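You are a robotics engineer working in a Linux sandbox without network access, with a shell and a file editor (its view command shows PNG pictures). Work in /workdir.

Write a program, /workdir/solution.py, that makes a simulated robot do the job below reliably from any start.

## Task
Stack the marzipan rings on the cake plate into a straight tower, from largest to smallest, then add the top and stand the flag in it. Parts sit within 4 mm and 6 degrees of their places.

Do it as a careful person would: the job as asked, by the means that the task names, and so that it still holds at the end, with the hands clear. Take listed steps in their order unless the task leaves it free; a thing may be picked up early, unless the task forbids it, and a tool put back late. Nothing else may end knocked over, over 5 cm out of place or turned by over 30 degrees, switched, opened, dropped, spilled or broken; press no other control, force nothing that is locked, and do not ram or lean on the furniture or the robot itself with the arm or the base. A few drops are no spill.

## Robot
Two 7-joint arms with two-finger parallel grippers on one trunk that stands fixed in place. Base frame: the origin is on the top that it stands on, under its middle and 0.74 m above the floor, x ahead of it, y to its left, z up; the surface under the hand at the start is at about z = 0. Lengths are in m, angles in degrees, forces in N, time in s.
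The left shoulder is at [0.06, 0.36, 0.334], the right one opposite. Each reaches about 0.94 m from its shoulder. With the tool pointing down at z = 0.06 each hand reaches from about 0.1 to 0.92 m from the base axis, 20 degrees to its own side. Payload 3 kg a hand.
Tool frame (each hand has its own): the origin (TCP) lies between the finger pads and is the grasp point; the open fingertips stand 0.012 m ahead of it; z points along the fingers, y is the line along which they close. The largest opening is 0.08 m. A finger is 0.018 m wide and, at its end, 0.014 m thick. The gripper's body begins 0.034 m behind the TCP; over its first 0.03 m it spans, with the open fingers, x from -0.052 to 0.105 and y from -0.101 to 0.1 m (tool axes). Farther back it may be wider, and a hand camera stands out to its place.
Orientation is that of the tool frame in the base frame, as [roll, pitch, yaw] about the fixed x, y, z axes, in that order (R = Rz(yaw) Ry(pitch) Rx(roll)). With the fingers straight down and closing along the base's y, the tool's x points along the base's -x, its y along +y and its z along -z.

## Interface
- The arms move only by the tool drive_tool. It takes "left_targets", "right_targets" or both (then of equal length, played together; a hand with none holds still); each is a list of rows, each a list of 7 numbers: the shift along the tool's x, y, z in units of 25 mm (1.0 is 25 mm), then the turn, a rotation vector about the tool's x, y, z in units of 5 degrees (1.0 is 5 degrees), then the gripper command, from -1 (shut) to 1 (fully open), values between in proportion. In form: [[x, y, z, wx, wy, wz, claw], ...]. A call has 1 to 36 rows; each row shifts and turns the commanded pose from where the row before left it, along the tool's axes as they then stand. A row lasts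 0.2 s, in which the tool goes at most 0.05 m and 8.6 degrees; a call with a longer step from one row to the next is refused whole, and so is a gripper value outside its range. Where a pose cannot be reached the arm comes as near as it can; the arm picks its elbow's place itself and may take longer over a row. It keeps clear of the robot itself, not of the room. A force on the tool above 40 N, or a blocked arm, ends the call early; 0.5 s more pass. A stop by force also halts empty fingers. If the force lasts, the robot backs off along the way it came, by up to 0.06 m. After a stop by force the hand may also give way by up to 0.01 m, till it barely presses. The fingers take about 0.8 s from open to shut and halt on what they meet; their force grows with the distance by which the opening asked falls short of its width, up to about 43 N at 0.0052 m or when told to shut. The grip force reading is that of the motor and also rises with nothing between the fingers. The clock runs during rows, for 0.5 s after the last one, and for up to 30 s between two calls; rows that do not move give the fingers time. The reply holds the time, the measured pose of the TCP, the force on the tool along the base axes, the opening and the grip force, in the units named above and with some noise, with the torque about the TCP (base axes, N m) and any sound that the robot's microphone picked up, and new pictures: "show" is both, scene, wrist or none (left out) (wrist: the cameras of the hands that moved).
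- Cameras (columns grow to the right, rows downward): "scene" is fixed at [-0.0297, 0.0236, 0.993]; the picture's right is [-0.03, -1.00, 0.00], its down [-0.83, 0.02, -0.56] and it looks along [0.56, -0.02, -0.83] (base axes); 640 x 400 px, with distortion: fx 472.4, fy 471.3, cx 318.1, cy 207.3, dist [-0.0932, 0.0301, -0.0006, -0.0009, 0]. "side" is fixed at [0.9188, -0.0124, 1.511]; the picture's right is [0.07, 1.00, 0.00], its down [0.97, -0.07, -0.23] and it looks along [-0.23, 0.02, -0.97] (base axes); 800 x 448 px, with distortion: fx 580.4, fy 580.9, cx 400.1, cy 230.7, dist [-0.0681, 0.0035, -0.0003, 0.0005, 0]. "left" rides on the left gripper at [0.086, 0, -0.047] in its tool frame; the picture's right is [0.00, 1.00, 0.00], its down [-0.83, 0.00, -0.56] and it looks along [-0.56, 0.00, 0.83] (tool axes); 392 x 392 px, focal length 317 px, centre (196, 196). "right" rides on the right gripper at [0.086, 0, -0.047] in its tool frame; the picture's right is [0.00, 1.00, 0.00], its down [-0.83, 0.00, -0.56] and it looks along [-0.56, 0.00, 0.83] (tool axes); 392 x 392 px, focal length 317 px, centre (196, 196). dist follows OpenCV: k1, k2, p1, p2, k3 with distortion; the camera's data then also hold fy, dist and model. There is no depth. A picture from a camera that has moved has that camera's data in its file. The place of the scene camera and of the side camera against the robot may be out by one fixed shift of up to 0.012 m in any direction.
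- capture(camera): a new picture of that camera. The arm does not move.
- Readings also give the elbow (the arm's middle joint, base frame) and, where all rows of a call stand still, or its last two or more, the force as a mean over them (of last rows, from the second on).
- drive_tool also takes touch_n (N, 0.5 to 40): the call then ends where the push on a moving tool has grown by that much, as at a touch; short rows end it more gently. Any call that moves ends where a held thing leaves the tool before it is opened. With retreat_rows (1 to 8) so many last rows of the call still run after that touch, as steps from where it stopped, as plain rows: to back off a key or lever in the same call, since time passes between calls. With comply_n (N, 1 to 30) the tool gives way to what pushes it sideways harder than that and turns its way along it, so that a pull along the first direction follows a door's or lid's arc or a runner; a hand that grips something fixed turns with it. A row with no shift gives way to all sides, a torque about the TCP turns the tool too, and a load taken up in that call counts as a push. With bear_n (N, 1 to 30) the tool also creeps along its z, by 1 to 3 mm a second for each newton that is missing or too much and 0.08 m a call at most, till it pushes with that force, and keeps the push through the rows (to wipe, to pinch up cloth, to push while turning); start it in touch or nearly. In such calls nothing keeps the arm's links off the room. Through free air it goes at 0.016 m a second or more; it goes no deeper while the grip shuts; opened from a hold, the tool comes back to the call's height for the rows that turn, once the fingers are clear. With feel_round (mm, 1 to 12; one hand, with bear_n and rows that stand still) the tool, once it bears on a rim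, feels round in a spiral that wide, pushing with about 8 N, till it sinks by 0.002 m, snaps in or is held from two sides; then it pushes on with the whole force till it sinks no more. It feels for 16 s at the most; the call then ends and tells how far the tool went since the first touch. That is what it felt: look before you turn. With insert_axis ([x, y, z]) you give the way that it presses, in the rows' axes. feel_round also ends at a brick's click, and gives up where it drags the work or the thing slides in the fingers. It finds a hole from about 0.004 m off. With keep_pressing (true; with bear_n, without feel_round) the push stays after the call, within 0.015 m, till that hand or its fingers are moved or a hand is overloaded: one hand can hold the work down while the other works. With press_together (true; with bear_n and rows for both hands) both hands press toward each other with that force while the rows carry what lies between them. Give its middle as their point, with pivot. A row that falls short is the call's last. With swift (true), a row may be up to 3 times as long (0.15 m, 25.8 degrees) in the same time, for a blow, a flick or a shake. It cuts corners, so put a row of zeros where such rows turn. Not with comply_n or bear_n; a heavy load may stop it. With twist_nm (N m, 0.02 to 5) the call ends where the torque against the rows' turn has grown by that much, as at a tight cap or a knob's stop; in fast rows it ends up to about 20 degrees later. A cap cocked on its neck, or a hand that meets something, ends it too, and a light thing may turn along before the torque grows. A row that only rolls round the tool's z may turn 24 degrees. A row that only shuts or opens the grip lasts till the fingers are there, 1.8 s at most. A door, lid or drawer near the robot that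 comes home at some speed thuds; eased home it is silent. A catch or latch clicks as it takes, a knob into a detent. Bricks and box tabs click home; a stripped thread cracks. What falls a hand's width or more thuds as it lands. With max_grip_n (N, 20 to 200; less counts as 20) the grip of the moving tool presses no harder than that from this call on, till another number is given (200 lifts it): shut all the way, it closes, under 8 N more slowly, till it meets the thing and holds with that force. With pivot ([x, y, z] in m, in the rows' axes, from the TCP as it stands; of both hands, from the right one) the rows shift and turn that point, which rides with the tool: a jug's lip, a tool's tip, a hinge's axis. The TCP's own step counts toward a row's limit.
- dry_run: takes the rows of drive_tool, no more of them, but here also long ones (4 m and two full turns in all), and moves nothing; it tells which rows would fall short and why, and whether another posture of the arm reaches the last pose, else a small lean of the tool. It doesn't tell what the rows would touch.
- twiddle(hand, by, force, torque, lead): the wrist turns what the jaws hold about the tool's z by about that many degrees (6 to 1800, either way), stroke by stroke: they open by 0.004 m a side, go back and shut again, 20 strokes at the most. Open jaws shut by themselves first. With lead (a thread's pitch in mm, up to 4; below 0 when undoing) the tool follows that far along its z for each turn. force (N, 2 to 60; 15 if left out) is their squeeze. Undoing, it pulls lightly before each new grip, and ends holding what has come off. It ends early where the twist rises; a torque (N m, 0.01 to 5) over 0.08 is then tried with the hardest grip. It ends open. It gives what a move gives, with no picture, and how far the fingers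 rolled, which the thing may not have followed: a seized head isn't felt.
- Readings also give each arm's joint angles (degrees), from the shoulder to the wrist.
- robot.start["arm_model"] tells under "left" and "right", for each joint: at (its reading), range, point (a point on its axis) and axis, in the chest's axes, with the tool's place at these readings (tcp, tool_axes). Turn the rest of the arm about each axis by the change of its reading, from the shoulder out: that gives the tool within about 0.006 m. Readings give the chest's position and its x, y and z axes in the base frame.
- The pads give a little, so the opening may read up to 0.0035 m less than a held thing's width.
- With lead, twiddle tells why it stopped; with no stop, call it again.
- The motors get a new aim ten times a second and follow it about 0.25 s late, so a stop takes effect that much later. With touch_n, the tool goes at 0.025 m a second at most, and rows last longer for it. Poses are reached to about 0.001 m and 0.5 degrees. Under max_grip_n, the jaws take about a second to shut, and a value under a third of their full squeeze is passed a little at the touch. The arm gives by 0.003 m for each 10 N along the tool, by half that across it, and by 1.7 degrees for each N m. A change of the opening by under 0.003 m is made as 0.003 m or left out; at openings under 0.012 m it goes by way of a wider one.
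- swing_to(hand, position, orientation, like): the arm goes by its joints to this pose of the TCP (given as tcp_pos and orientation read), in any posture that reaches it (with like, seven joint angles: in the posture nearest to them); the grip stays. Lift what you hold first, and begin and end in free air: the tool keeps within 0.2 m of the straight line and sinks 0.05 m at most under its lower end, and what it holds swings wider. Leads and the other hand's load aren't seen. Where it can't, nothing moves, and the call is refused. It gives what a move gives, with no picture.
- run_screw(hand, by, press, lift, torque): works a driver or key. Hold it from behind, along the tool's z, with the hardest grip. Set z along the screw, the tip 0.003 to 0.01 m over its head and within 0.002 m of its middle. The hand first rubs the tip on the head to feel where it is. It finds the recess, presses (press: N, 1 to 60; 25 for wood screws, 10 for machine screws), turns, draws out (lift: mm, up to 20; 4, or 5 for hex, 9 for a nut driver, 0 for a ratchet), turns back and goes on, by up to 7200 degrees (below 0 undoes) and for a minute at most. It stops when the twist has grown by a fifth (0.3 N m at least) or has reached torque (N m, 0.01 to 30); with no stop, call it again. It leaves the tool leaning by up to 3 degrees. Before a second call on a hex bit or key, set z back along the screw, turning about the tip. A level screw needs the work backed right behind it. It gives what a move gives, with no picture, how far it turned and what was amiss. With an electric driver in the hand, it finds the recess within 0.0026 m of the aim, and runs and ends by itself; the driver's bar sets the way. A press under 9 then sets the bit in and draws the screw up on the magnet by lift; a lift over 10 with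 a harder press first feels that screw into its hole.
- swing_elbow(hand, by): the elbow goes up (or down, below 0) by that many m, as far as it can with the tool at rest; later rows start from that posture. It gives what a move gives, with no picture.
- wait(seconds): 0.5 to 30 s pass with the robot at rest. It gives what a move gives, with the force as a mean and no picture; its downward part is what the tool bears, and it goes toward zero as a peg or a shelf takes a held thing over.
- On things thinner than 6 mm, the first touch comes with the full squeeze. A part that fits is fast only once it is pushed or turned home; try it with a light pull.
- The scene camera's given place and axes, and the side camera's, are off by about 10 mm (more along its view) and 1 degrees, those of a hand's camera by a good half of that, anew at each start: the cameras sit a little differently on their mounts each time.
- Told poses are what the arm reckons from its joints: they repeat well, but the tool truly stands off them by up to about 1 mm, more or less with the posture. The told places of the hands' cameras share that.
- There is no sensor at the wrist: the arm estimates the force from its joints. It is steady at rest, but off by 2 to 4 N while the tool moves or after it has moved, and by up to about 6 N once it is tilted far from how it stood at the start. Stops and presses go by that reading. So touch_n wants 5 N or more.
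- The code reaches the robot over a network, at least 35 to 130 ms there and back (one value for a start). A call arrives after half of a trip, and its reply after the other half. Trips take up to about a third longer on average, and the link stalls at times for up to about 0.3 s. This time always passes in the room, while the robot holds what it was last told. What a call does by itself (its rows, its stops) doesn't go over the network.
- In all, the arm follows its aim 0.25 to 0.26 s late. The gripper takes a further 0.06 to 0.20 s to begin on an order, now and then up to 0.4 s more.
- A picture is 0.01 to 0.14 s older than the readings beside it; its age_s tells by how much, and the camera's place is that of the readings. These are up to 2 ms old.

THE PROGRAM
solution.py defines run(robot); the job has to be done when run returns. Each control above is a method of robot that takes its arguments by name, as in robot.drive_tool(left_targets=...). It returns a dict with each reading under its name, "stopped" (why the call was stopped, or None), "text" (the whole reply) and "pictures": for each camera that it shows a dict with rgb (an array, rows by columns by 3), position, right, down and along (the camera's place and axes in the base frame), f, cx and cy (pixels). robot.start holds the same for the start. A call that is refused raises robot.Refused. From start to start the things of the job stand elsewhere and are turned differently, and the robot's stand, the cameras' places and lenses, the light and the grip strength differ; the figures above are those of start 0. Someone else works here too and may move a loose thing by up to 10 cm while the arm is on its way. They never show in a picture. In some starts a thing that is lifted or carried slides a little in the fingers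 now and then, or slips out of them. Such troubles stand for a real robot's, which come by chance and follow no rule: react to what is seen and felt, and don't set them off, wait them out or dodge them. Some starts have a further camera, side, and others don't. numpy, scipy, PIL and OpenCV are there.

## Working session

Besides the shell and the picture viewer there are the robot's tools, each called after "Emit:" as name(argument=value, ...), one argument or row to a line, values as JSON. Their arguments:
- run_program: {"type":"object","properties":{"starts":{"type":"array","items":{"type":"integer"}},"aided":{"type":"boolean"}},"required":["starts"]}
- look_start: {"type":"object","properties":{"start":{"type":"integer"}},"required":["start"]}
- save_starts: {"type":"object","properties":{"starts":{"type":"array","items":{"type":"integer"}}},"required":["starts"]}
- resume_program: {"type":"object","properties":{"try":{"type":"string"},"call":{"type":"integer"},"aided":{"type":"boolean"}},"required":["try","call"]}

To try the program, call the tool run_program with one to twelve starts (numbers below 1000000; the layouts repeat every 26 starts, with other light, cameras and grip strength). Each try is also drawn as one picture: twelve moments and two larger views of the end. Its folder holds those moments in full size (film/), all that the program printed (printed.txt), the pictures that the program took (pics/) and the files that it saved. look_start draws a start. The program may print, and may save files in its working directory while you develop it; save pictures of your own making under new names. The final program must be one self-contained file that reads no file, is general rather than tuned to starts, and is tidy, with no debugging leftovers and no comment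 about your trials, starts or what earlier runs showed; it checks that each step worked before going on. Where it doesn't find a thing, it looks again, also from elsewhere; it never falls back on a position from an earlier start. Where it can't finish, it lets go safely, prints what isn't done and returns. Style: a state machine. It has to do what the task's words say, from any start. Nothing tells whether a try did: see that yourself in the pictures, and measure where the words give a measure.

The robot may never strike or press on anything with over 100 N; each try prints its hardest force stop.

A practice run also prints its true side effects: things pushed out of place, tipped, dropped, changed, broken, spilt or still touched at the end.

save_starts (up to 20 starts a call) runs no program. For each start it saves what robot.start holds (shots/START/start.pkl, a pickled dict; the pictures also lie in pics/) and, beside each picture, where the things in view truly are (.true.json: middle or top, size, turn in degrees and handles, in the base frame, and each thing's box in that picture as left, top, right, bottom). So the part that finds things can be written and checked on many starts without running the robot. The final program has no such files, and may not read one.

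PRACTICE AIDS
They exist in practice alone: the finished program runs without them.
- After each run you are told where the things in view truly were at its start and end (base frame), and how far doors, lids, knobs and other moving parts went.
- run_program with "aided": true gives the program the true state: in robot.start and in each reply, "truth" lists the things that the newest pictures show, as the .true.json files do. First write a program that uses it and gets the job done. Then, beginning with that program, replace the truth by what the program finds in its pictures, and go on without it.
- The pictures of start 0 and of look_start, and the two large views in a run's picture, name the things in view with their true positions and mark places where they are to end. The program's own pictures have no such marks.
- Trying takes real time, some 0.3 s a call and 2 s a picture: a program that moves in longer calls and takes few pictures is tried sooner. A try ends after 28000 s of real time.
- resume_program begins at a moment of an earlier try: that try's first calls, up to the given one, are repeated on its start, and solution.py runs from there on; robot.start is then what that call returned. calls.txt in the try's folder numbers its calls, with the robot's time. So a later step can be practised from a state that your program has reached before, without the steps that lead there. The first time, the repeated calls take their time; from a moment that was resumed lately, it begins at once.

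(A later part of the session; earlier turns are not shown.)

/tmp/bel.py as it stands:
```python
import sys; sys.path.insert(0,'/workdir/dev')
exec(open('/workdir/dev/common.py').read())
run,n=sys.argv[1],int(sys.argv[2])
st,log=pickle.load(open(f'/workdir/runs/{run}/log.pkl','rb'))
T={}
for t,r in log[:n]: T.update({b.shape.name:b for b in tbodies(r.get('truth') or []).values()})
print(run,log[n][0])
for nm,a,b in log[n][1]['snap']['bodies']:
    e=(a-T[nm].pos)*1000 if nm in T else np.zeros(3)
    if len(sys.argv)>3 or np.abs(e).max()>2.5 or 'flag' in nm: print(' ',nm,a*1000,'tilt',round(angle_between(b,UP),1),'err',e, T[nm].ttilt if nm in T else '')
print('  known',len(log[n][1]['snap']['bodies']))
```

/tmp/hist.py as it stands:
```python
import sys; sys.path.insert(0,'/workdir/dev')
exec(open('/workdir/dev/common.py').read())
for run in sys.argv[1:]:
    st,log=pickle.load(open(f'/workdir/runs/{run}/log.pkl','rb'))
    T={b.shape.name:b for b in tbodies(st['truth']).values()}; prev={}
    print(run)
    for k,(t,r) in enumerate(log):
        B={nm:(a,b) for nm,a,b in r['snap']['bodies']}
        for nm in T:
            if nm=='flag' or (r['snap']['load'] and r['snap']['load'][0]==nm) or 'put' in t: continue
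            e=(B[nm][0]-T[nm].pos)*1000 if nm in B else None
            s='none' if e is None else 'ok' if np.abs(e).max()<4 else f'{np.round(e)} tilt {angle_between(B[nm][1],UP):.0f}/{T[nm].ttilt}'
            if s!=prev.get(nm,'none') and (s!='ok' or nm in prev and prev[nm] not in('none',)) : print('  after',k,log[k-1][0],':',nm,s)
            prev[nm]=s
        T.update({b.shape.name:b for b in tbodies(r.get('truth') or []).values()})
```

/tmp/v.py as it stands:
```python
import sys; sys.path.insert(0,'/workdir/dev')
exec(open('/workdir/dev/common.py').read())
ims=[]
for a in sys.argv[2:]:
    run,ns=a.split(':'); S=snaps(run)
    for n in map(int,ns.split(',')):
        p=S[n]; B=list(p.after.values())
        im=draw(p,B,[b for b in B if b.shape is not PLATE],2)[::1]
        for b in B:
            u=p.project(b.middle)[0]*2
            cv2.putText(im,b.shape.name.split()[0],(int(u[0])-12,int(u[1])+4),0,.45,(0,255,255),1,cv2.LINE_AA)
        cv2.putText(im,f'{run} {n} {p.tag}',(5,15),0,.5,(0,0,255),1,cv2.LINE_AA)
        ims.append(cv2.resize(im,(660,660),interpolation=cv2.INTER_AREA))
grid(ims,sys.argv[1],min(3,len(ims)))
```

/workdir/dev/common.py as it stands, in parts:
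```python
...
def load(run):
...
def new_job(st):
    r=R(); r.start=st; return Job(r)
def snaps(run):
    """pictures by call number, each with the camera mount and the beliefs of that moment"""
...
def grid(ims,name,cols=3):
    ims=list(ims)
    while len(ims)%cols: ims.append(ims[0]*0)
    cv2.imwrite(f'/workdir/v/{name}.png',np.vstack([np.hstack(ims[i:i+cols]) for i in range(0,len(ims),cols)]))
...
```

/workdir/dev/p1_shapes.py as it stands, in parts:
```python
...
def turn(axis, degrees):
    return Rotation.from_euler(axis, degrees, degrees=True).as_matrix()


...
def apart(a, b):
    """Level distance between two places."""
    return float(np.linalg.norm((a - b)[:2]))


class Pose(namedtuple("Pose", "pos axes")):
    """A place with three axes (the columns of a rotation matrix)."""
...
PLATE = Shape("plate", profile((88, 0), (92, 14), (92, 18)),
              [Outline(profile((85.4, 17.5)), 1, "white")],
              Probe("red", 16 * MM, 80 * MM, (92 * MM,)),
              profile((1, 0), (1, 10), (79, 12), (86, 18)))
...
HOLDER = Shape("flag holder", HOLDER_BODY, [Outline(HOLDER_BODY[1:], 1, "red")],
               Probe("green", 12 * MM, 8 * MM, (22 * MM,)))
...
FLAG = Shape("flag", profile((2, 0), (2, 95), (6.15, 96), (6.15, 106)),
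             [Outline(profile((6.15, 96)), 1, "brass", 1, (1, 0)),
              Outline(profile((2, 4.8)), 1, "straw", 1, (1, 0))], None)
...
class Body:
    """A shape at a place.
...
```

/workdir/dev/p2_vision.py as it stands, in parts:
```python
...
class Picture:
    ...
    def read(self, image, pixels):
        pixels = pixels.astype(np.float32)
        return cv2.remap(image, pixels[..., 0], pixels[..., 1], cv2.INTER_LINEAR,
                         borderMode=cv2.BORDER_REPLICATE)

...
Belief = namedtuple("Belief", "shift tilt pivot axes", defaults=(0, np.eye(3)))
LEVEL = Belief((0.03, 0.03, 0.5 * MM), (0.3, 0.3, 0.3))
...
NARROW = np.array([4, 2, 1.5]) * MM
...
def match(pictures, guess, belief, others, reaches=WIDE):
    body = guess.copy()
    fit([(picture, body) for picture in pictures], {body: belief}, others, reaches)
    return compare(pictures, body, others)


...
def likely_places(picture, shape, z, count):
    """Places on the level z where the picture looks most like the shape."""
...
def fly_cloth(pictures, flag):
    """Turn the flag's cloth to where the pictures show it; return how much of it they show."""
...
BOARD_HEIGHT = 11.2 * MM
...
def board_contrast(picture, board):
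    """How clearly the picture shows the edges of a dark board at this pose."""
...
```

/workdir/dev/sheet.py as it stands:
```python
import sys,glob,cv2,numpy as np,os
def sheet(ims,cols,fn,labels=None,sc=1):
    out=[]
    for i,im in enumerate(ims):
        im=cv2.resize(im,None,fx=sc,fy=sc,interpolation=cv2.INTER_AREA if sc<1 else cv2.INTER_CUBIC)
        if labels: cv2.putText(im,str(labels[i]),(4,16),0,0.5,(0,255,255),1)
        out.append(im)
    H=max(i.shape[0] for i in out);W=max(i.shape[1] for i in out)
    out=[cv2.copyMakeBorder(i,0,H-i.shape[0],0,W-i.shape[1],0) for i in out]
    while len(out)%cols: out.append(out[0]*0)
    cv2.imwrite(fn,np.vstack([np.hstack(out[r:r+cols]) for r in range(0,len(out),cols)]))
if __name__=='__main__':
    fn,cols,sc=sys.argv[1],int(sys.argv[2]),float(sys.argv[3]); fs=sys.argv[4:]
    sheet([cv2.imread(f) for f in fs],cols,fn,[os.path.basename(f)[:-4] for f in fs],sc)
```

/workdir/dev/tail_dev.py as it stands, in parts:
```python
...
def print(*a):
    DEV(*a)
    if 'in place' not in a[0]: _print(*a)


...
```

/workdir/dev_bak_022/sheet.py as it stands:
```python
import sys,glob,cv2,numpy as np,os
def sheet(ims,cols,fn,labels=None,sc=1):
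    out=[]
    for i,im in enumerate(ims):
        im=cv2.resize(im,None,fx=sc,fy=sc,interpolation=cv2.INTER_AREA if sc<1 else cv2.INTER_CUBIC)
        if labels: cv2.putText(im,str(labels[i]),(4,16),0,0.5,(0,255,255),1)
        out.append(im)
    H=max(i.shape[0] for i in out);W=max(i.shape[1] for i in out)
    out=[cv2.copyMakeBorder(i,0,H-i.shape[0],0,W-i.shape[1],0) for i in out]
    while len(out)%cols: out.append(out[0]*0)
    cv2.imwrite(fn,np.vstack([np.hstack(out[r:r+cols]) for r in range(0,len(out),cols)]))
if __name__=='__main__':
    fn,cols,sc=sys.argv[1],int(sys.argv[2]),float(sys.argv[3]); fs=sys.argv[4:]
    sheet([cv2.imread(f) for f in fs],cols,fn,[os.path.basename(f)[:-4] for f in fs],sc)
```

```bash
cd /workdir; cat runs/025_start66/dev.txt | sed 's/ cpu=[0-9.]*//' | cut -c1-200; grep -A14 "two views" runs/025_start64/dev.txt | sed 's/ cpu=[0-9.]*//' | cut -c1-330; grep -B2 "two views" runs/025_start64/dev.txt | cut -c180-400; python3 - <<'E'
exec(open('/workdir/dev/common.py').read())
st,cams,P=load('025_start66')
grid([p.rgb[...,::-1].astype('u1') for p in P],'a',3)
S=snaps('025_start64'); print([(n,p.tag) for n,p in S.items() if '105' in p.tag][:12])
E
```

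```text
   [1] t=1.8 find_plate/lookouts/look/use/travel 145 mm ring r 6 p=[0.6599, -0.4604, 0.3338] o=[-180.0, 0.0, 180.0] F=[-0.7, -0.4, 0.9] gap=0.0801 0.1 q=[-6, 10, -4, 105, 1, 65, -10] 
   [2] t=3.8 find_plate/lookouts/look/travel 145 mm ring l 7 p=[0.525, 0.2201, 0.4509] o=[179.9, -21.9, 179.9] F=[0.7, -1.1, 0.4] gap=0.0801 0.0 q=[10, 1, 4, 98, 5, 103, 14] 
   [3] t=10.3 find_plate/lookouts/look/travel 145 mm ring l 26 p=[0.6994, 0.0638, 0.2919] o=[179.9, -33.8, 60.1] F=[1.2, -0.1, 0.6] gap=0.0801 0.0 q=[23, 32, 13, 83, -42, 74, -71] 
   [4] t=16.6 find_plate/lookouts/look/travel 145 mm ring l 27 p=[0.4916, 0.0998, 0.2928] o=[179.9, -34.2, -179.9] F=[1.3, -2.9, -0.6] gap=0.0801 0.1 q=[18, 14, 9, 105, 12, 92, 24] 
   [5] t=19.7 find_plate/lookouts/look/travel 145 mm ring l 11 p=[0.4412, 0.4205, 0.2928] o=[180.0, -33.8, -179.9] F=[0.8, -4.1, -0.8] gap=0.0801 0.0 q=[0, -4, -7, 127, -4, 90, -5] 
   [6] t=22.5 find_plate/lookouts/look/travel 145 mm ring l 9 p=[0.7004, 0.4188, 0.2939] o=[179.9, -22.2, -179.9] F=[0.9, -0.9, -0.1] gap=0.0801 0.2 q=[-1, 35, -6, 72, 1, 96, -6] 
   [7] t=24.6 finish/rest_hands/use/travel 145 mm ring l 6 p=[0.6597, 0.4599, 0.3346] o=[-179.9, 0.3, 179.9] F=[2.4, -2.5, -0.5] gap=0.0801 0.1 q=[-3, 10, -7, 105, 2, 64, -11] 
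Not done: 145 mm ring, 135 mm ring, 125 mm ring, 115 mm ring, 105 mm ring, 95 mm ring, 85 mm ring, 75 mm ring, 65 mm ring, 55 mm ring, top, flag
the plate or the board was not found
left mount [0. 0. 0.]
right mount [0. 0. 0.]
105 mm ring: the two views of it disagree
   [96] t=258.4 recover 105 mm ring r 6 p=[0.6935, -0.2039, 0.1113] o=[-179.9, 0.2, -120.0] F=[-0.6, 0.3, -0.8] gap=0.0338 0.0 q=[6, 35, 9, 104, -7, 42, -42] 
   [97] t=260.1 inspect/look/travel 105 mm ring r 5 p=[0.6376, -0.2175, 0.1569] o=[179.9, -0.1, -120.0] F=[0.5, -0.5, 0.1] gap=0.0798 0.1 q=[4, 22, 10, 117, -6, 42, -42] 
   [98] t=264.0 inspect/travel 105 mm ring r 7 p=[0.7471, -0.1731, 0.0716] o=[179.9, 0.3, -120.1] F=[0.2, -0.9, 0.8] gap=0.0338 0.1 q=[8, 48, 8, 86, -8, 46, -40] 
   [99] t=266.6 grasp 105 mm ring r 11 p=[0.7473, -0.174, 0.04] o=[180.0, 0.3, -120.1] F=[-0.4, -0.6, 2.5] gap=0.0338 0.1 q=[9, 52, 8, 85, -9, 44, -40] stopped in row 9 (right hand): the force on the tool changed by as much as was asked; the commanded pose now l
105 mm ring: the fingers met something on the way down
   [100] t=268.4 recover 105 mm ring r 6 p=[0.7469, -0.1737, 0.0801] o=[179.9, 0.3, -120.1] F=[-1.5, 0.1, -0.2] gap=0.0338 0.1 q=[8, 47, 9, 86, -8, 47, -40] 
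   [101] t=270.3 inspect/look/travel 105 mm ring r 6 p=[0.6901, -0.1864, 0.1573] o=[-179.8, -0.1, -119.6] F=[0.2, 0.3, -0.1] gap=0.0802 0.1 q=[6, 30, 10, 103, -7, 47, -40] 
   [102] t=274.1 inspect/travel 105 mm ring r 6 p=[0.746, -0.1742, 0.0708] o=[179.8, 0.0, -119.9] F=[-1.9, 0.1, 0.2] gap=0.0342 0.0 q=[8, 48, 9, 86, -9, 47, -40] 
   [103] t=276.9 grasp 105 mm ring r 11 p=[0.7478, -0.1737, 0.0396] o=[-179.7, 0.0, -120.0] F=[1.1, -0.1, 2.0] gap=0.0342 0.0 q=[9, 52, 8, 85, -9, 44, -40] stopped in row 10 (right hand): the force on the tool changed by as much as was asked; the commanded pose now 
105 mm ring: the fingers met something on the way down
   [104] t=278.6 recover 105 mm ring r 6 p=[0.7469, -0.1734, 0.0787] o=[-179.8, 0.0, -120.0] F=[0.8, -0.5, -0.4] gap=0.0342 0.0 q=[8, 47, 9, 86, -9, 47, -40] 
   [105] t=280.6 inspect/look/travel 105 mm ring r 6 p=[0.6898, -0.1862, 0.157] o=[-179.8, 0.0, -120.0] F=[0.7, 0.8, 0.7] gap=0.0794 0.0 q=[6, 30, 10, 103, -7, 47, -40] 
   [106] t=284.4 inspect/travel 105 mm ring r 6 p=[0.7458, -0.1744, 0.0715] o=[179.6, 0.2, -120.1] F=[0.4, -0.1, 0.8] gap=0.0353 0.1 q=[8, 48, 9, 86, -9, 47, -40] 
   [107] t=287.2 grasp 105 mm ring r 12 p=[0.7484, -0.174, 0.0399] o=[-179.8, 0.2, -120.1] F=[-1.3, 0.8, 2.9] gap=0.0334 0.2 q=[8, 52, 8, 84, -9, 44, -40] stopped in row 10 (right hand): the force on the tool changed by as much as was asked; the commanded pose now 
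 
05 mm ring [ 0.657 -0.183  0.02 ]->[ 0.71  -0.152  0.02 ] tilt 0

[(94, 'inspect/look/travel 105 mm ring'), (95, 'inspect/travel 105 mm ring'), (97, 'inspect/look/travel 105 mm ring'), (98, 'inspect/travel 105 mm ring'), (99, 'grasp 105 mm ring'), (101, 'inspect/look/travel 105 mm ring'), (102, 'inspect/travel 105 mm ring'), (103, 'grasp 105 mm ring'), (105, 'inspect/look/travel 105 mm ring'), (106, 'inspect/travel 105 mm ring'), (107, 'grasp 105 mm ring'), (109, 'inspect/look/travel 105 mm ring')]
```

View /workdir/v/a.png

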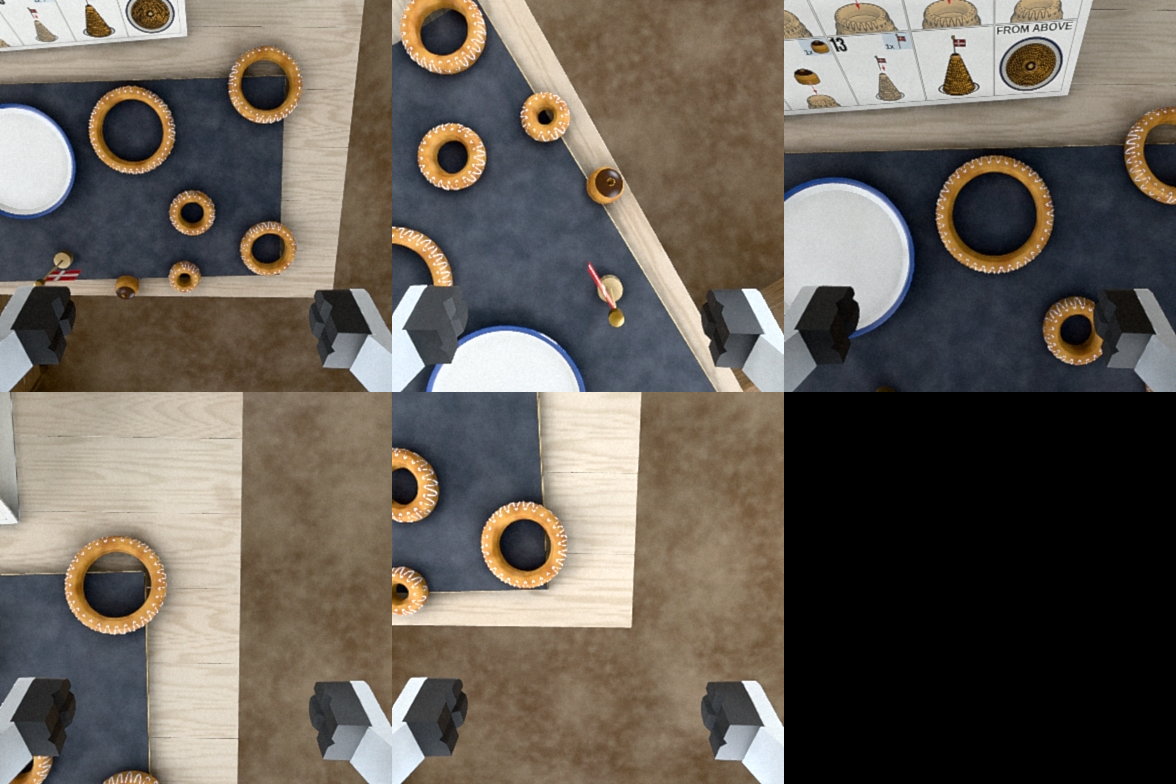

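```bash
cd /workdir; python3 /tmp/bel.py 025_start64 98 all; python3 /tmp/hist.py 025_start64; python3 /tmp/v.py a 025_start64:94,97,98; python3 - <<'E'
exec(open('/workdir/dev/common.py').read())
st,cams,P=load('025_start66')
J=new_job(st)
for p in P[:3]:
    print(p.tag)
    for place in likely_places(p, PLATE, BOARD_HEIGHT, 3):
        f=match([p], Body(PLATE, place), Belief((0.03,) * 3, LEVEL.tilt), ())
        print(' plate',place*1000,f.body.pos*1000,round(f.share,2),round(f.seen,2))
    for place in likely_places(p, HOLDER, BOARD_HEIGHT, 30):
        found = match([p], Body(HOLDER, place), LEVEL, (), NARROW)
        if apart(place,np.array([.69,-.008,0]))>.03 and found.share<.45: continue
        board = max((Pose(found.body.pos, turn("z", yaw)) for yaw in range(-12, 13)), key=lambda board: board_contrast(p, board))
        print(' holder',place*1000,round(found.share,2),round(fly_cloth([p],Body(FLAG,board.pos)),2),round(board_contrast(p,board)/60,2))
E
```

```text
025_start64 grasp 105 mm ring
  plate [623.97  16.48  11.  ] tilt 0.0 err [-0.03 -0.52 -0.  ] 0
  flag holder [794.66  64.55  11.11] tilt 0.1 err [0. 0. 0.] 
  145 mm ring [624.23  16.64  22.03] tilt 0.3 err [ 0.23 -0.36 -0.47] 0
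  135 mm ring [623.48  15.72  39.19] tilt 0.2 err [-0.52 -0.28 -0.31] 0
  125 mm ring [624.85  15.84  56.25] tilt 0.2 err [-0.15 -0.16 -0.25] 0
  115 mm ring [623.4   17.77  73.15] tilt 0.1 err [ 0.4  -0.23 -0.35] 0
  flag [794.66  64.55  11.11] tilt 0.0 err [ 0.01 -1.45  0.11] 1
  75 mm ring [747.35 244.82  11.04] tilt 0.1 err [ 0.35 -0.18 -0.46] 0
  85 mm ring [832.29 420.31  11.11] tilt 0.3 err [ 36.29 636.31  -0.39] 0
  65 mm ring [ 792.78 -110.46   11.26] tilt 0.2 err [-0.22 -0.46 -0.24] 0
  top [811.47 -31.82  11.19] tilt 0.0 err [-0.53 -0.82  0.94] 0
  105 mm ring [ 709.51 -152.08   11.7 ] tilt 0.1 err [-0.49 -0.08  0.2 ] 0
  known 12
025_start64
  after 2 find_plate/lookouts/look/travel 145 mm ring : plate [-6. -0.  0.] tilt 0/0
  after 6 calibrate/look/travel 145 mm ring : plate ok
  after 6 calibrate/look/travel 145 mm ring : 85 mm ring [ 36. 636.  -0.] tilt 0/0
  after 35 set_down 135 mm ring : 135 mm ring none
  after 62 set_down 125 mm ring : 125 mm ring none
  after 95 inspect/travel 105 mm ring : 105 mm ring [-53. -31.  -0.] tilt 0/0
  after 97 inspect/look/travel 105 mm ring : 105 mm ring ok
  after 99 grasp 105 mm ring : 85 mm ring [ 36. 636.   1.] tilt 0/0
  after 100 recover 105 mm ring : 85 mm ring [ 36. 636.  -0.] tilt 0/0
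  after 103 grasp 105 mm ring : 85 mm ring [ 36. 636.   1.] tilt 0/0
  after 104 recover 105 mm ring : 85 mm ring [ 36. 636.  -0.] tilt 0/0
  after 107 grasp 105 mm ring : 85 mm ring [ 36. 636.   1.] tilt 0/0
  after 108 recover 105 mm ring : 85 mm ring [ 36. 636.  -0.] tilt 0/0
  after 111 grasp 105 mm ring : 85 mm ring [ 36. 636.   1.] tilt 0/0
  after 112 recover 105 mm ring : 85 mm ring [ 36. 636.  -0.] tilt 0/0
  after 115 grasp 105 mm ring : 85 mm ring [ 36. 636.   1.] tilt 0/0
  after 116 recover 105 mm ring : 85 mm ring [ 37. 636.  -0.] tilt 0/0
  after 117 inspect/look/travel 105 mm ring : 95 mm ring [ -29. -642.   -4.] tilt 6/12
  after 125 set_down 105 mm ring : 105 mm ring none
find_plate/lookouts/look/travel 145 mm ring
 plate [518.3 -60.   11.2] [521.19 -64.89   1.45] 1.0 0.59
 plate [318.3  35.   11.2] [314.37  35.62  16.03] 0.3 0.58
 plate [670.8 382.5  11.2] [671.37 382.8    3.81] 0.26 0.79
 holder [323.2  194.02  11.2 ] 0.47 0.0 0.46
 holder [703.2  191.52  11.2 ] 0.5 0.0 0.75
 holder [328.2  119.02  11.2 ] 0.47 0.0 0.46
 holder [743.2  179.02  11.2 ] 0.62 0.0 0.49
find_plate/lookouts/look/travel 145 mm ring
 plate [523.59 -57.68  11.2 ] [521.18 -60.82   4.89] 1.0 0.24
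 plate [813.59  24.82  11.2 ] [815.03  27.36  28.45] 0.14 0.8
 plate [693.59 252.32  11.2 ] [693.79 256.58  -1.18] 0.11 1.0
 holder [690.19  -6.11  11.2 ] 0.85 0.07 0.55
 holder [675.19 378.89  11.2 ] 0.62 0.0 0.49
find_plate/lookouts/look/travel 145 mm ring
 plate [518.35 -60.33  11.2 ] [520.08 -66.08   1.46] 1.0 0.49
 plate [310.85  42.17  11.2 ] [312.22  42.75   5.8 ] 0.25 0.89
 plate [303.35 162.17  11.2 ] [310.78 166.98  20.42] 0.19 0.81
 holder [322.46 188.77  11.2 ] 0.53 0.0 0.4
```

View /workdir/v/a.png

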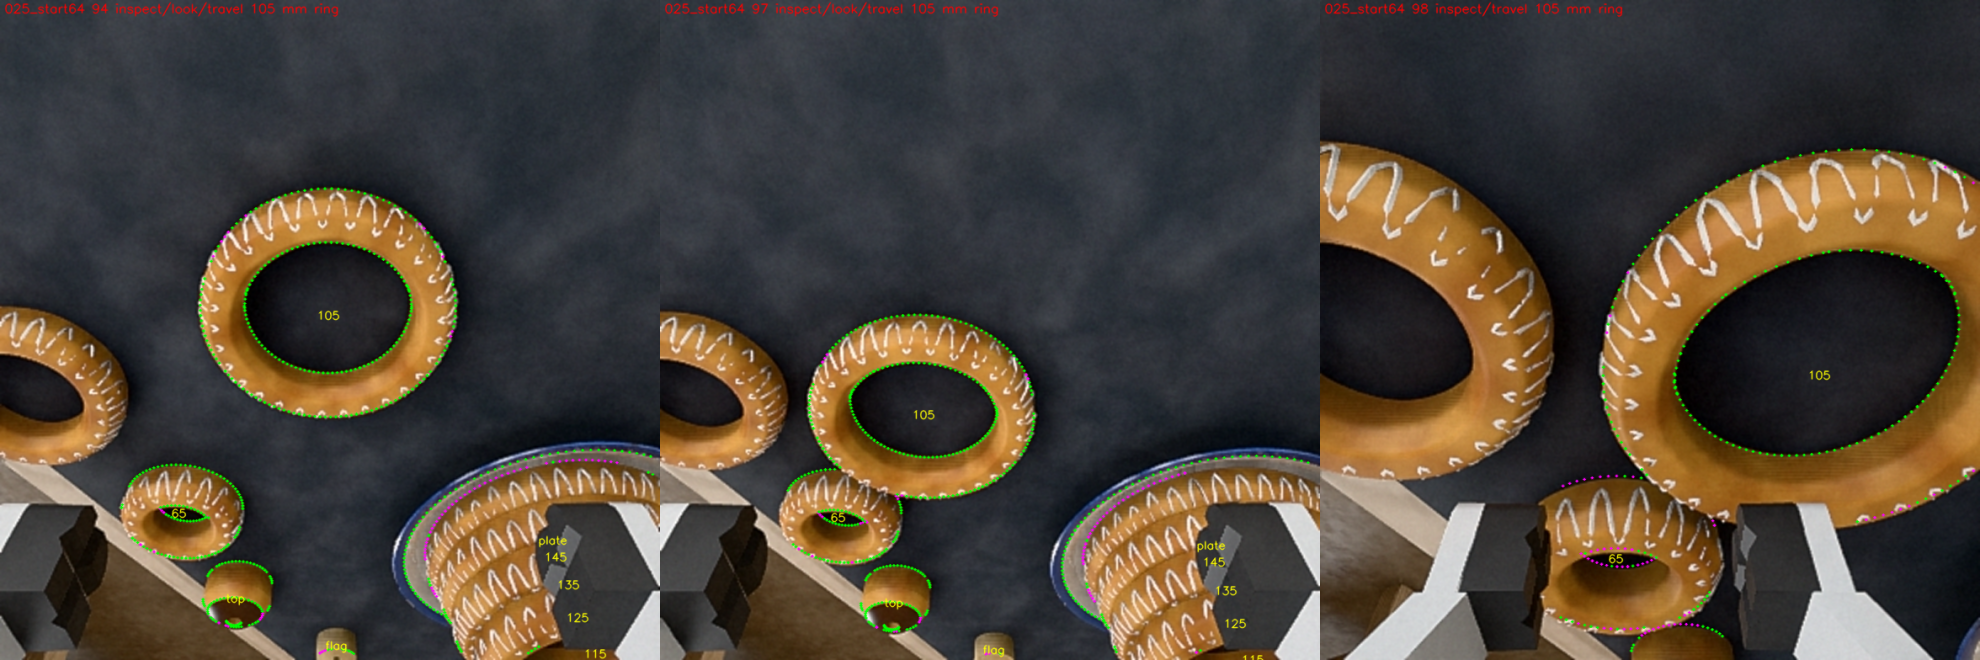

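```bash
cd /workdir/dev && cat build.sh && wc -l p*.py && cat p1_shapes.py
```

```text
#!/bin/bash
cd /workdir
cat dev/p[0-9]_*.py > solution.py
[ "$1" = dev ] && cat dev/tail_dev.py >> solution.py
python3 -c "import ast;ast.parse(open('/workdir/solution.py').read())" && wc -l solution.py
  273 p1_shapes.py
  424 p2_vision.py
  245 p3_motion.py
  121 p4_grips.py
  561 p5_job.py
   34 plantest.py
  110 profilefit.py
 1768 total
"""Stack the marzipan rings on the cake plate, add the top and stand the flag in it.

Every part is round about an axis, so each is found by fitting its outline to the
pictures of the hand cameras.  The same fit calibrates those cameras, tells how a part
lies in the fingers and checks it once it is set down.  Lengths are in metres and
angles in degrees; a part's place is the middle of its underside.
"""
from collections import Counter, namedtuple
from itertools import product

import cv2
import numpy as np
from scipy.ndimage import map_coordinates
from scipy.optimize import least_squares
from scipy.spatial.transform import Rotation

MM = 0.001
UP = np.array([0.0, 0.0, 1.0])


# ------------------------------------------------------------------ geometry

def unit(v):
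    return v / np.maximum(np.linalg.norm(v, axis=-1, keepdims=True), 1e-12)


def turn(axis, degrees):
    return Rotation.from_euler(axis, degrees, degrees=True).as_matrix()


def rotation(vector):
    return Rotation.from_rotvec(vector).as_matrix()


def lean_vector(axis):
    """Rotation vector of the shortest turn from straight up to the axis."""
    hinge = np.array([-axis[1], axis[0], 0.0])
    return unit(hinge) * np.arctan2(np.linalg.norm(hinge), axis[2])


def angle_between(a, b):
    return float(np.degrees(np.arccos(np.clip(a @ b, -1, 1))))


def spokes(count):
    """Unit vectors spread evenly round the z axis."""
    angles = np.arange(count) * 2 * np.pi / count
    return np.stack([np.cos(angles), np.sin(angles), np.zeros(count)], axis=1)


def box_distance(points, low, high):
    """Distance of points from a box, below zero inside it."""
    beyond = np.maximum(np.subtract(low, points), np.subtract(points, high))
    return np.linalg.norm(np.maximum(beyond, 0), axis=-1) + np.minimum(beyond.max(axis=-1), 0)


def box_corners(low, high):
    return np.array(list(product(*zip(low, high))))


def apart(a, b):
    """Level distance between two places."""
    return float(np.linalg.norm((a - b)[:2]))


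class Pose(namedtuple("Pose", "pos axes")):
    """A place with three axes (the columns of a rotation matrix)."""

    def shifted(self, offset):
        return Pose(self.pos + offset, self.axes)

    def backed(self, distance):
        return self.shifted(-distance * self.axes[:, 2])

    def local(self, points):
        return (points - self.pos) @ self.axes

    def world(self, points):
        return self.pos + np.asarray(points) @ self.axes.T


TOOL = Pose(np.zeros(3), np.eye(3))


# -------------------------------------------------------------------- shapes

# An outline is where the line of sight grazes a profile of (radius, height) corners,
# from outside (side 1) or inside (side -1).  The channel falls across it in the
# direction of `fall`.  With `facing`, it only counts where a surface with that normal
# faces the camera.  A `stark` one also shows against marzipan behind it.
Outline = namedtuple("Outline", "profile side channel fall facing stark",
                     defaults=(1, None, False))
# A probe tells a shape roughly from above: the channel is high on one circle at this
# height and low on the others.
Probe = namedtuple("Probe", "channel height high lows")


def profile(*corners):
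    return np.array(corners, dtype=float) * MM


class Shape:
    def __init__(self, name, outer, outlines, probe, inner=None):
        self.name, self.outlines, self.probe = name, outlines, probe
        self.radius, self.height = outer.max(axis=0)
        self.levels = np.linspace(0, self.height, int(self.height / (4 * MM)) + 2)
        self.outer = np.interp(self.levels, outer[:, 1], outer[:, 0])
        self.inner = (np.zeros_like(self.levels) if inner is None
                      else np.interp(self.levels, inner[:, 1], inner[:, 0]))
        self.surface = np.concatenate([
            spokes(int(radius / MM) + 4) * radius + UP * z
            for radii in (self.outer, self.inner) for radius, z in zip(radii, self.levels)
            if radius > 0])


WALL = 18 * MM
RING_OUTSIDE = profile((6.3, 0), (8.9, 1.1), (8.8, 11.6), (6.5, 15.7), (2, 17))
RING_INSIDE = profile((-5, 0), (-7.6, 1.1), (-8.4, 5.8), (-8.1, 11.6), (-5.9, 15.7), (-2, 17))


def ring_shape(diameter):
    middle = (diameter - WALL) / 2
    outer, inner = RING_OUTSIDE + [middle, 0], RING_INSIDE + [middle, 0]
    return Shape(f"{diameter / MM:.0f} mm ring", outer,
                 [Outline(outer, 1, "crust"), Outline(inner, -1, "crust", -1, (-1, 0)),
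                  Outline(inner, -1, "crust", -1, (1, 0), True)],
                 Probe("crust", 8 * MM, middle, (middle + 17 * MM, max(middle - 15 * MM, 0))),
                 inner)


RINGS = [ring_shape(diameter * MM) for diameter in range(145, 50, -10)]

TOP_BODY = profile((19.4, 0), (20.9, 2), (20.8, 16), (16.9, 22), (11, 25.3), (4.5, 27.5))
TOP = Shape("top", TOP_BODY,
            [Outline(TOP_BODY[:3], 1, "warmth", 1, (0.8, 0.6)),
             Outline(TOP_BODY[3:4], 1, "warmth", -1, (0.8, 0.6), True),
             Outline(TOP_BODY[3:5], 1, "colour", 1, (-0.75, -0.66), True),
             Outline(TOP_BODY[5:], 1, "warmth", 1, (-1, 0), True)],
            Probe("warmth", 13 * MM, 14 * MM, (30 * MM,)))

PLATE_FLOOR = 11 * MM
PLATE = Shape("plate", profile((88, 0), (92, 14), (92, 18)),
              [Outline(profile((85.4, 17.5)), 1, "white")],
              Probe("red", 16 * MM, 80 * MM, (92 * MM,)),
              profile((1, 0), (1, 10), (79, 12), (86, 18)))

HOLDER_BODY = profile((13.8, 0), (13.8, 15))
HOLDER = Shape("flag holder", HOLDER_BODY, [Outline(HOLDER_BODY[1:], 1, "red")],
               Probe("green", 12 * MM, 8 * MM, (22 * MM,)))

POLE_RADIUS = 2 * MM
FLAG = Shape("flag", profile((2, 0), (2, 95), (6.15, 96), (6.15, 106)),
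             [Outline(profile((6.15, 96)), 1, "brass", 1, (1, 0)),
              Outline(profile((2, 4.8)), 1, "straw", 1, (1, 0))], None)
CLOTH = np.array([(out, z) for out in range(6, 47, 4) for z in range(57, 90, 4)]) * MM


class Body:
    """A shape at a place.

    `side` points to the flag's cloth, or to where a ring has been gripped: that leaves
    its opposite side a little out of round.
    """

    def __init__(self, shape, pos, axis=UP, side=(0, 0, 0)):
        self.shape, self.side = shape, np.array(side, dtype=float)
        self.pos, self.axis = np.array(pos, dtype=float), unit(np.array(axis, dtype=float))

    def copy(self):
        return Body(self.shape, self.pos, self.axis, self.side)

    def upright(self, pos):
        return Body(self.shape, pos, UP, self.side)

    @property
    def frame(self):
        return Pose(self.pos, rotation(lean_vector(self.axis)))

    @property
    def middle(self):
        return self.pos + self.axis * self.shape.height / 2

    @property
    def tilt(self):
        return angle_between(self.axis, UP)

    def carried(self, start, end):
        """The body after the motion that takes one pose to another."""
        spin = end.axes @ start.axes.T
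        return Body(self.shape, end.world(start.local(self.pos)), spin @ self.axis,
                    spin @ self.side)

    def swung(self, vector, height):
        """The body turned by a rotation vector about the point at this height on its axis."""
        pivot = self.pos + height * self.axis
        return self.carried(Pose(pivot, np.eye(3)), Pose(pivot, rotation(vector)))

    @property
    def lowest(self):
        return self.pos[2] - self.shape.radius * np.sin(np.radians(self.tilt))

    def cloth_points(self, direction):
        out = unit(direction - (direction @ self.axis) * self.axis)
        return self.pos + CLOTH[:, :1] * out + CLOTH[:, 1:] * self.axis

    def points(self):
        points = self.frame.world(self.shape.surface)
        if self.shape is FLAG:
            return np.concatenate([points, self.cloth_points(self.side)])
        return points

    def covers(self, eye, points, margin):
        """Which lines of sight through the points meet the body, before or behind them."""
        frame, shape = self.frame, self.shape
        eye, rays = frame.local(eye), (points - eye) @ frame.axes
        rise = np.where(np.abs(rays[:, 2:]) > 1e-9, rays[:, 2:], 1e-9)
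        reach = (shape.levels - eye[2]) / rise
        radii = np.hypot(eye[0] + reach * rays[:, :1], eye[1] + reach * rays[:, 1:2])
        hits = (((radii < shape.outer + margin) & (reach > 0)).any(axis=1)
                & (radii > shape.inner - margin).any(axis=1))
        if shape is FLAG:
            cloth = frame.local(self.cloth_points(self.side)) - eye
            misses = np.linalg.norm(np.cross(unit(rays)[:, None], cloth), axis=-1)
            hits |= misses.min(axis=1) < margin + 3 * MM
        return hits

    def struck(self, eye, rays):
        """Where rays from above first meet the body, and which of them do."""
        frame, shape = self.frame, self.shape
        start, steps = frame.local(eye), rays @ frame.axes
        levels = np.arange(shape.height, 0, -0.2 * MM)
        reach = (levels - start[2]) / np.minimum(steps[:, 2:], -1e-3)
        radii = np.hypot(start[0] + reach * steps[:, :1], start[1] + reach * steps[:, 1:2])
        inside = ((radii < np.interp(levels, shape.levels, shape.outer))
                  & (radii > np.interp(levels, shape.levels, shape.inner)))
        first = reach[np.arange(len(rays)), inside.argmax(axis=1)]
        return eye + first[:, None] * rays, inside.any(axis=1)

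    def outlines(self, eye):
        """Yield each outline seen from the eye with its points and their normals."""
        frame = self.frame
        local_eye = frame.local(eye)
        for outline in self.shape.outlines:
            corners = outline.profile
            out = spokes(int(np.clip(corners[:, 0].max() / MM * 2.5, 28, 140)))
            sight = np.arctan2(corners[:, 0] - (out @ local_eye)[:, None],
                               local_eye[2] - corners[:, 1])
            grazed = np.argmax(outline.side * sight, axis=1)
            sight = sight[np.arange(len(out)), grazed, None]
            points = out * corners[grazed, :1] + UP * corners[grazed, 1:]
            normals = outline.fall * (out * np.cos(sight) + UP * np.sin(sight))
            keep = (out @ (self.side @ frame.axes) > -0.3) | (self.shape is FLAG)
            if outline.facing:
                surface = out * outline.facing[0] + UP * outline.facing[1]
                keep &= (unit(local_eye - points) * surface).sum(axis=1) > 0
            if outline.side < 0:
                keep &= ~self.covers(eye, frame.world(points + 0.8 * MM * normals), 0)
            yield outline, frame.world(points[keep]), normals[keep] @ frame.axes.T
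        if self.shape is FLAG:
            across = unit(np.cross(self.axis, self.pos - eye))
            for normal in (across, -across):
                heights = np.arange(7, 88 if normal @ self.side < 0.1 else 50, 4) * MM
                yield (Outline(None, 1, "straw"),
                       self.pos + heights[:, None] * self.axis + POLE_RADIUS * normal,
                       np.tile(normal, (len(heights), 1)))


def finger_boxes(gap):
    """Tip and root of the finger on the tool's +y side, as boxes in the tool frame."""
    return (([-9 * MM, gap / 2, -0.06], [9 * MM, gap / 2 + 14 * MM, 12 * MM]),
            ([-11 * MM, gap / 2 + 4 * MM, -0.06], [11 * MM, gap / 2 + 28 * MM, -12 * MM]))
```

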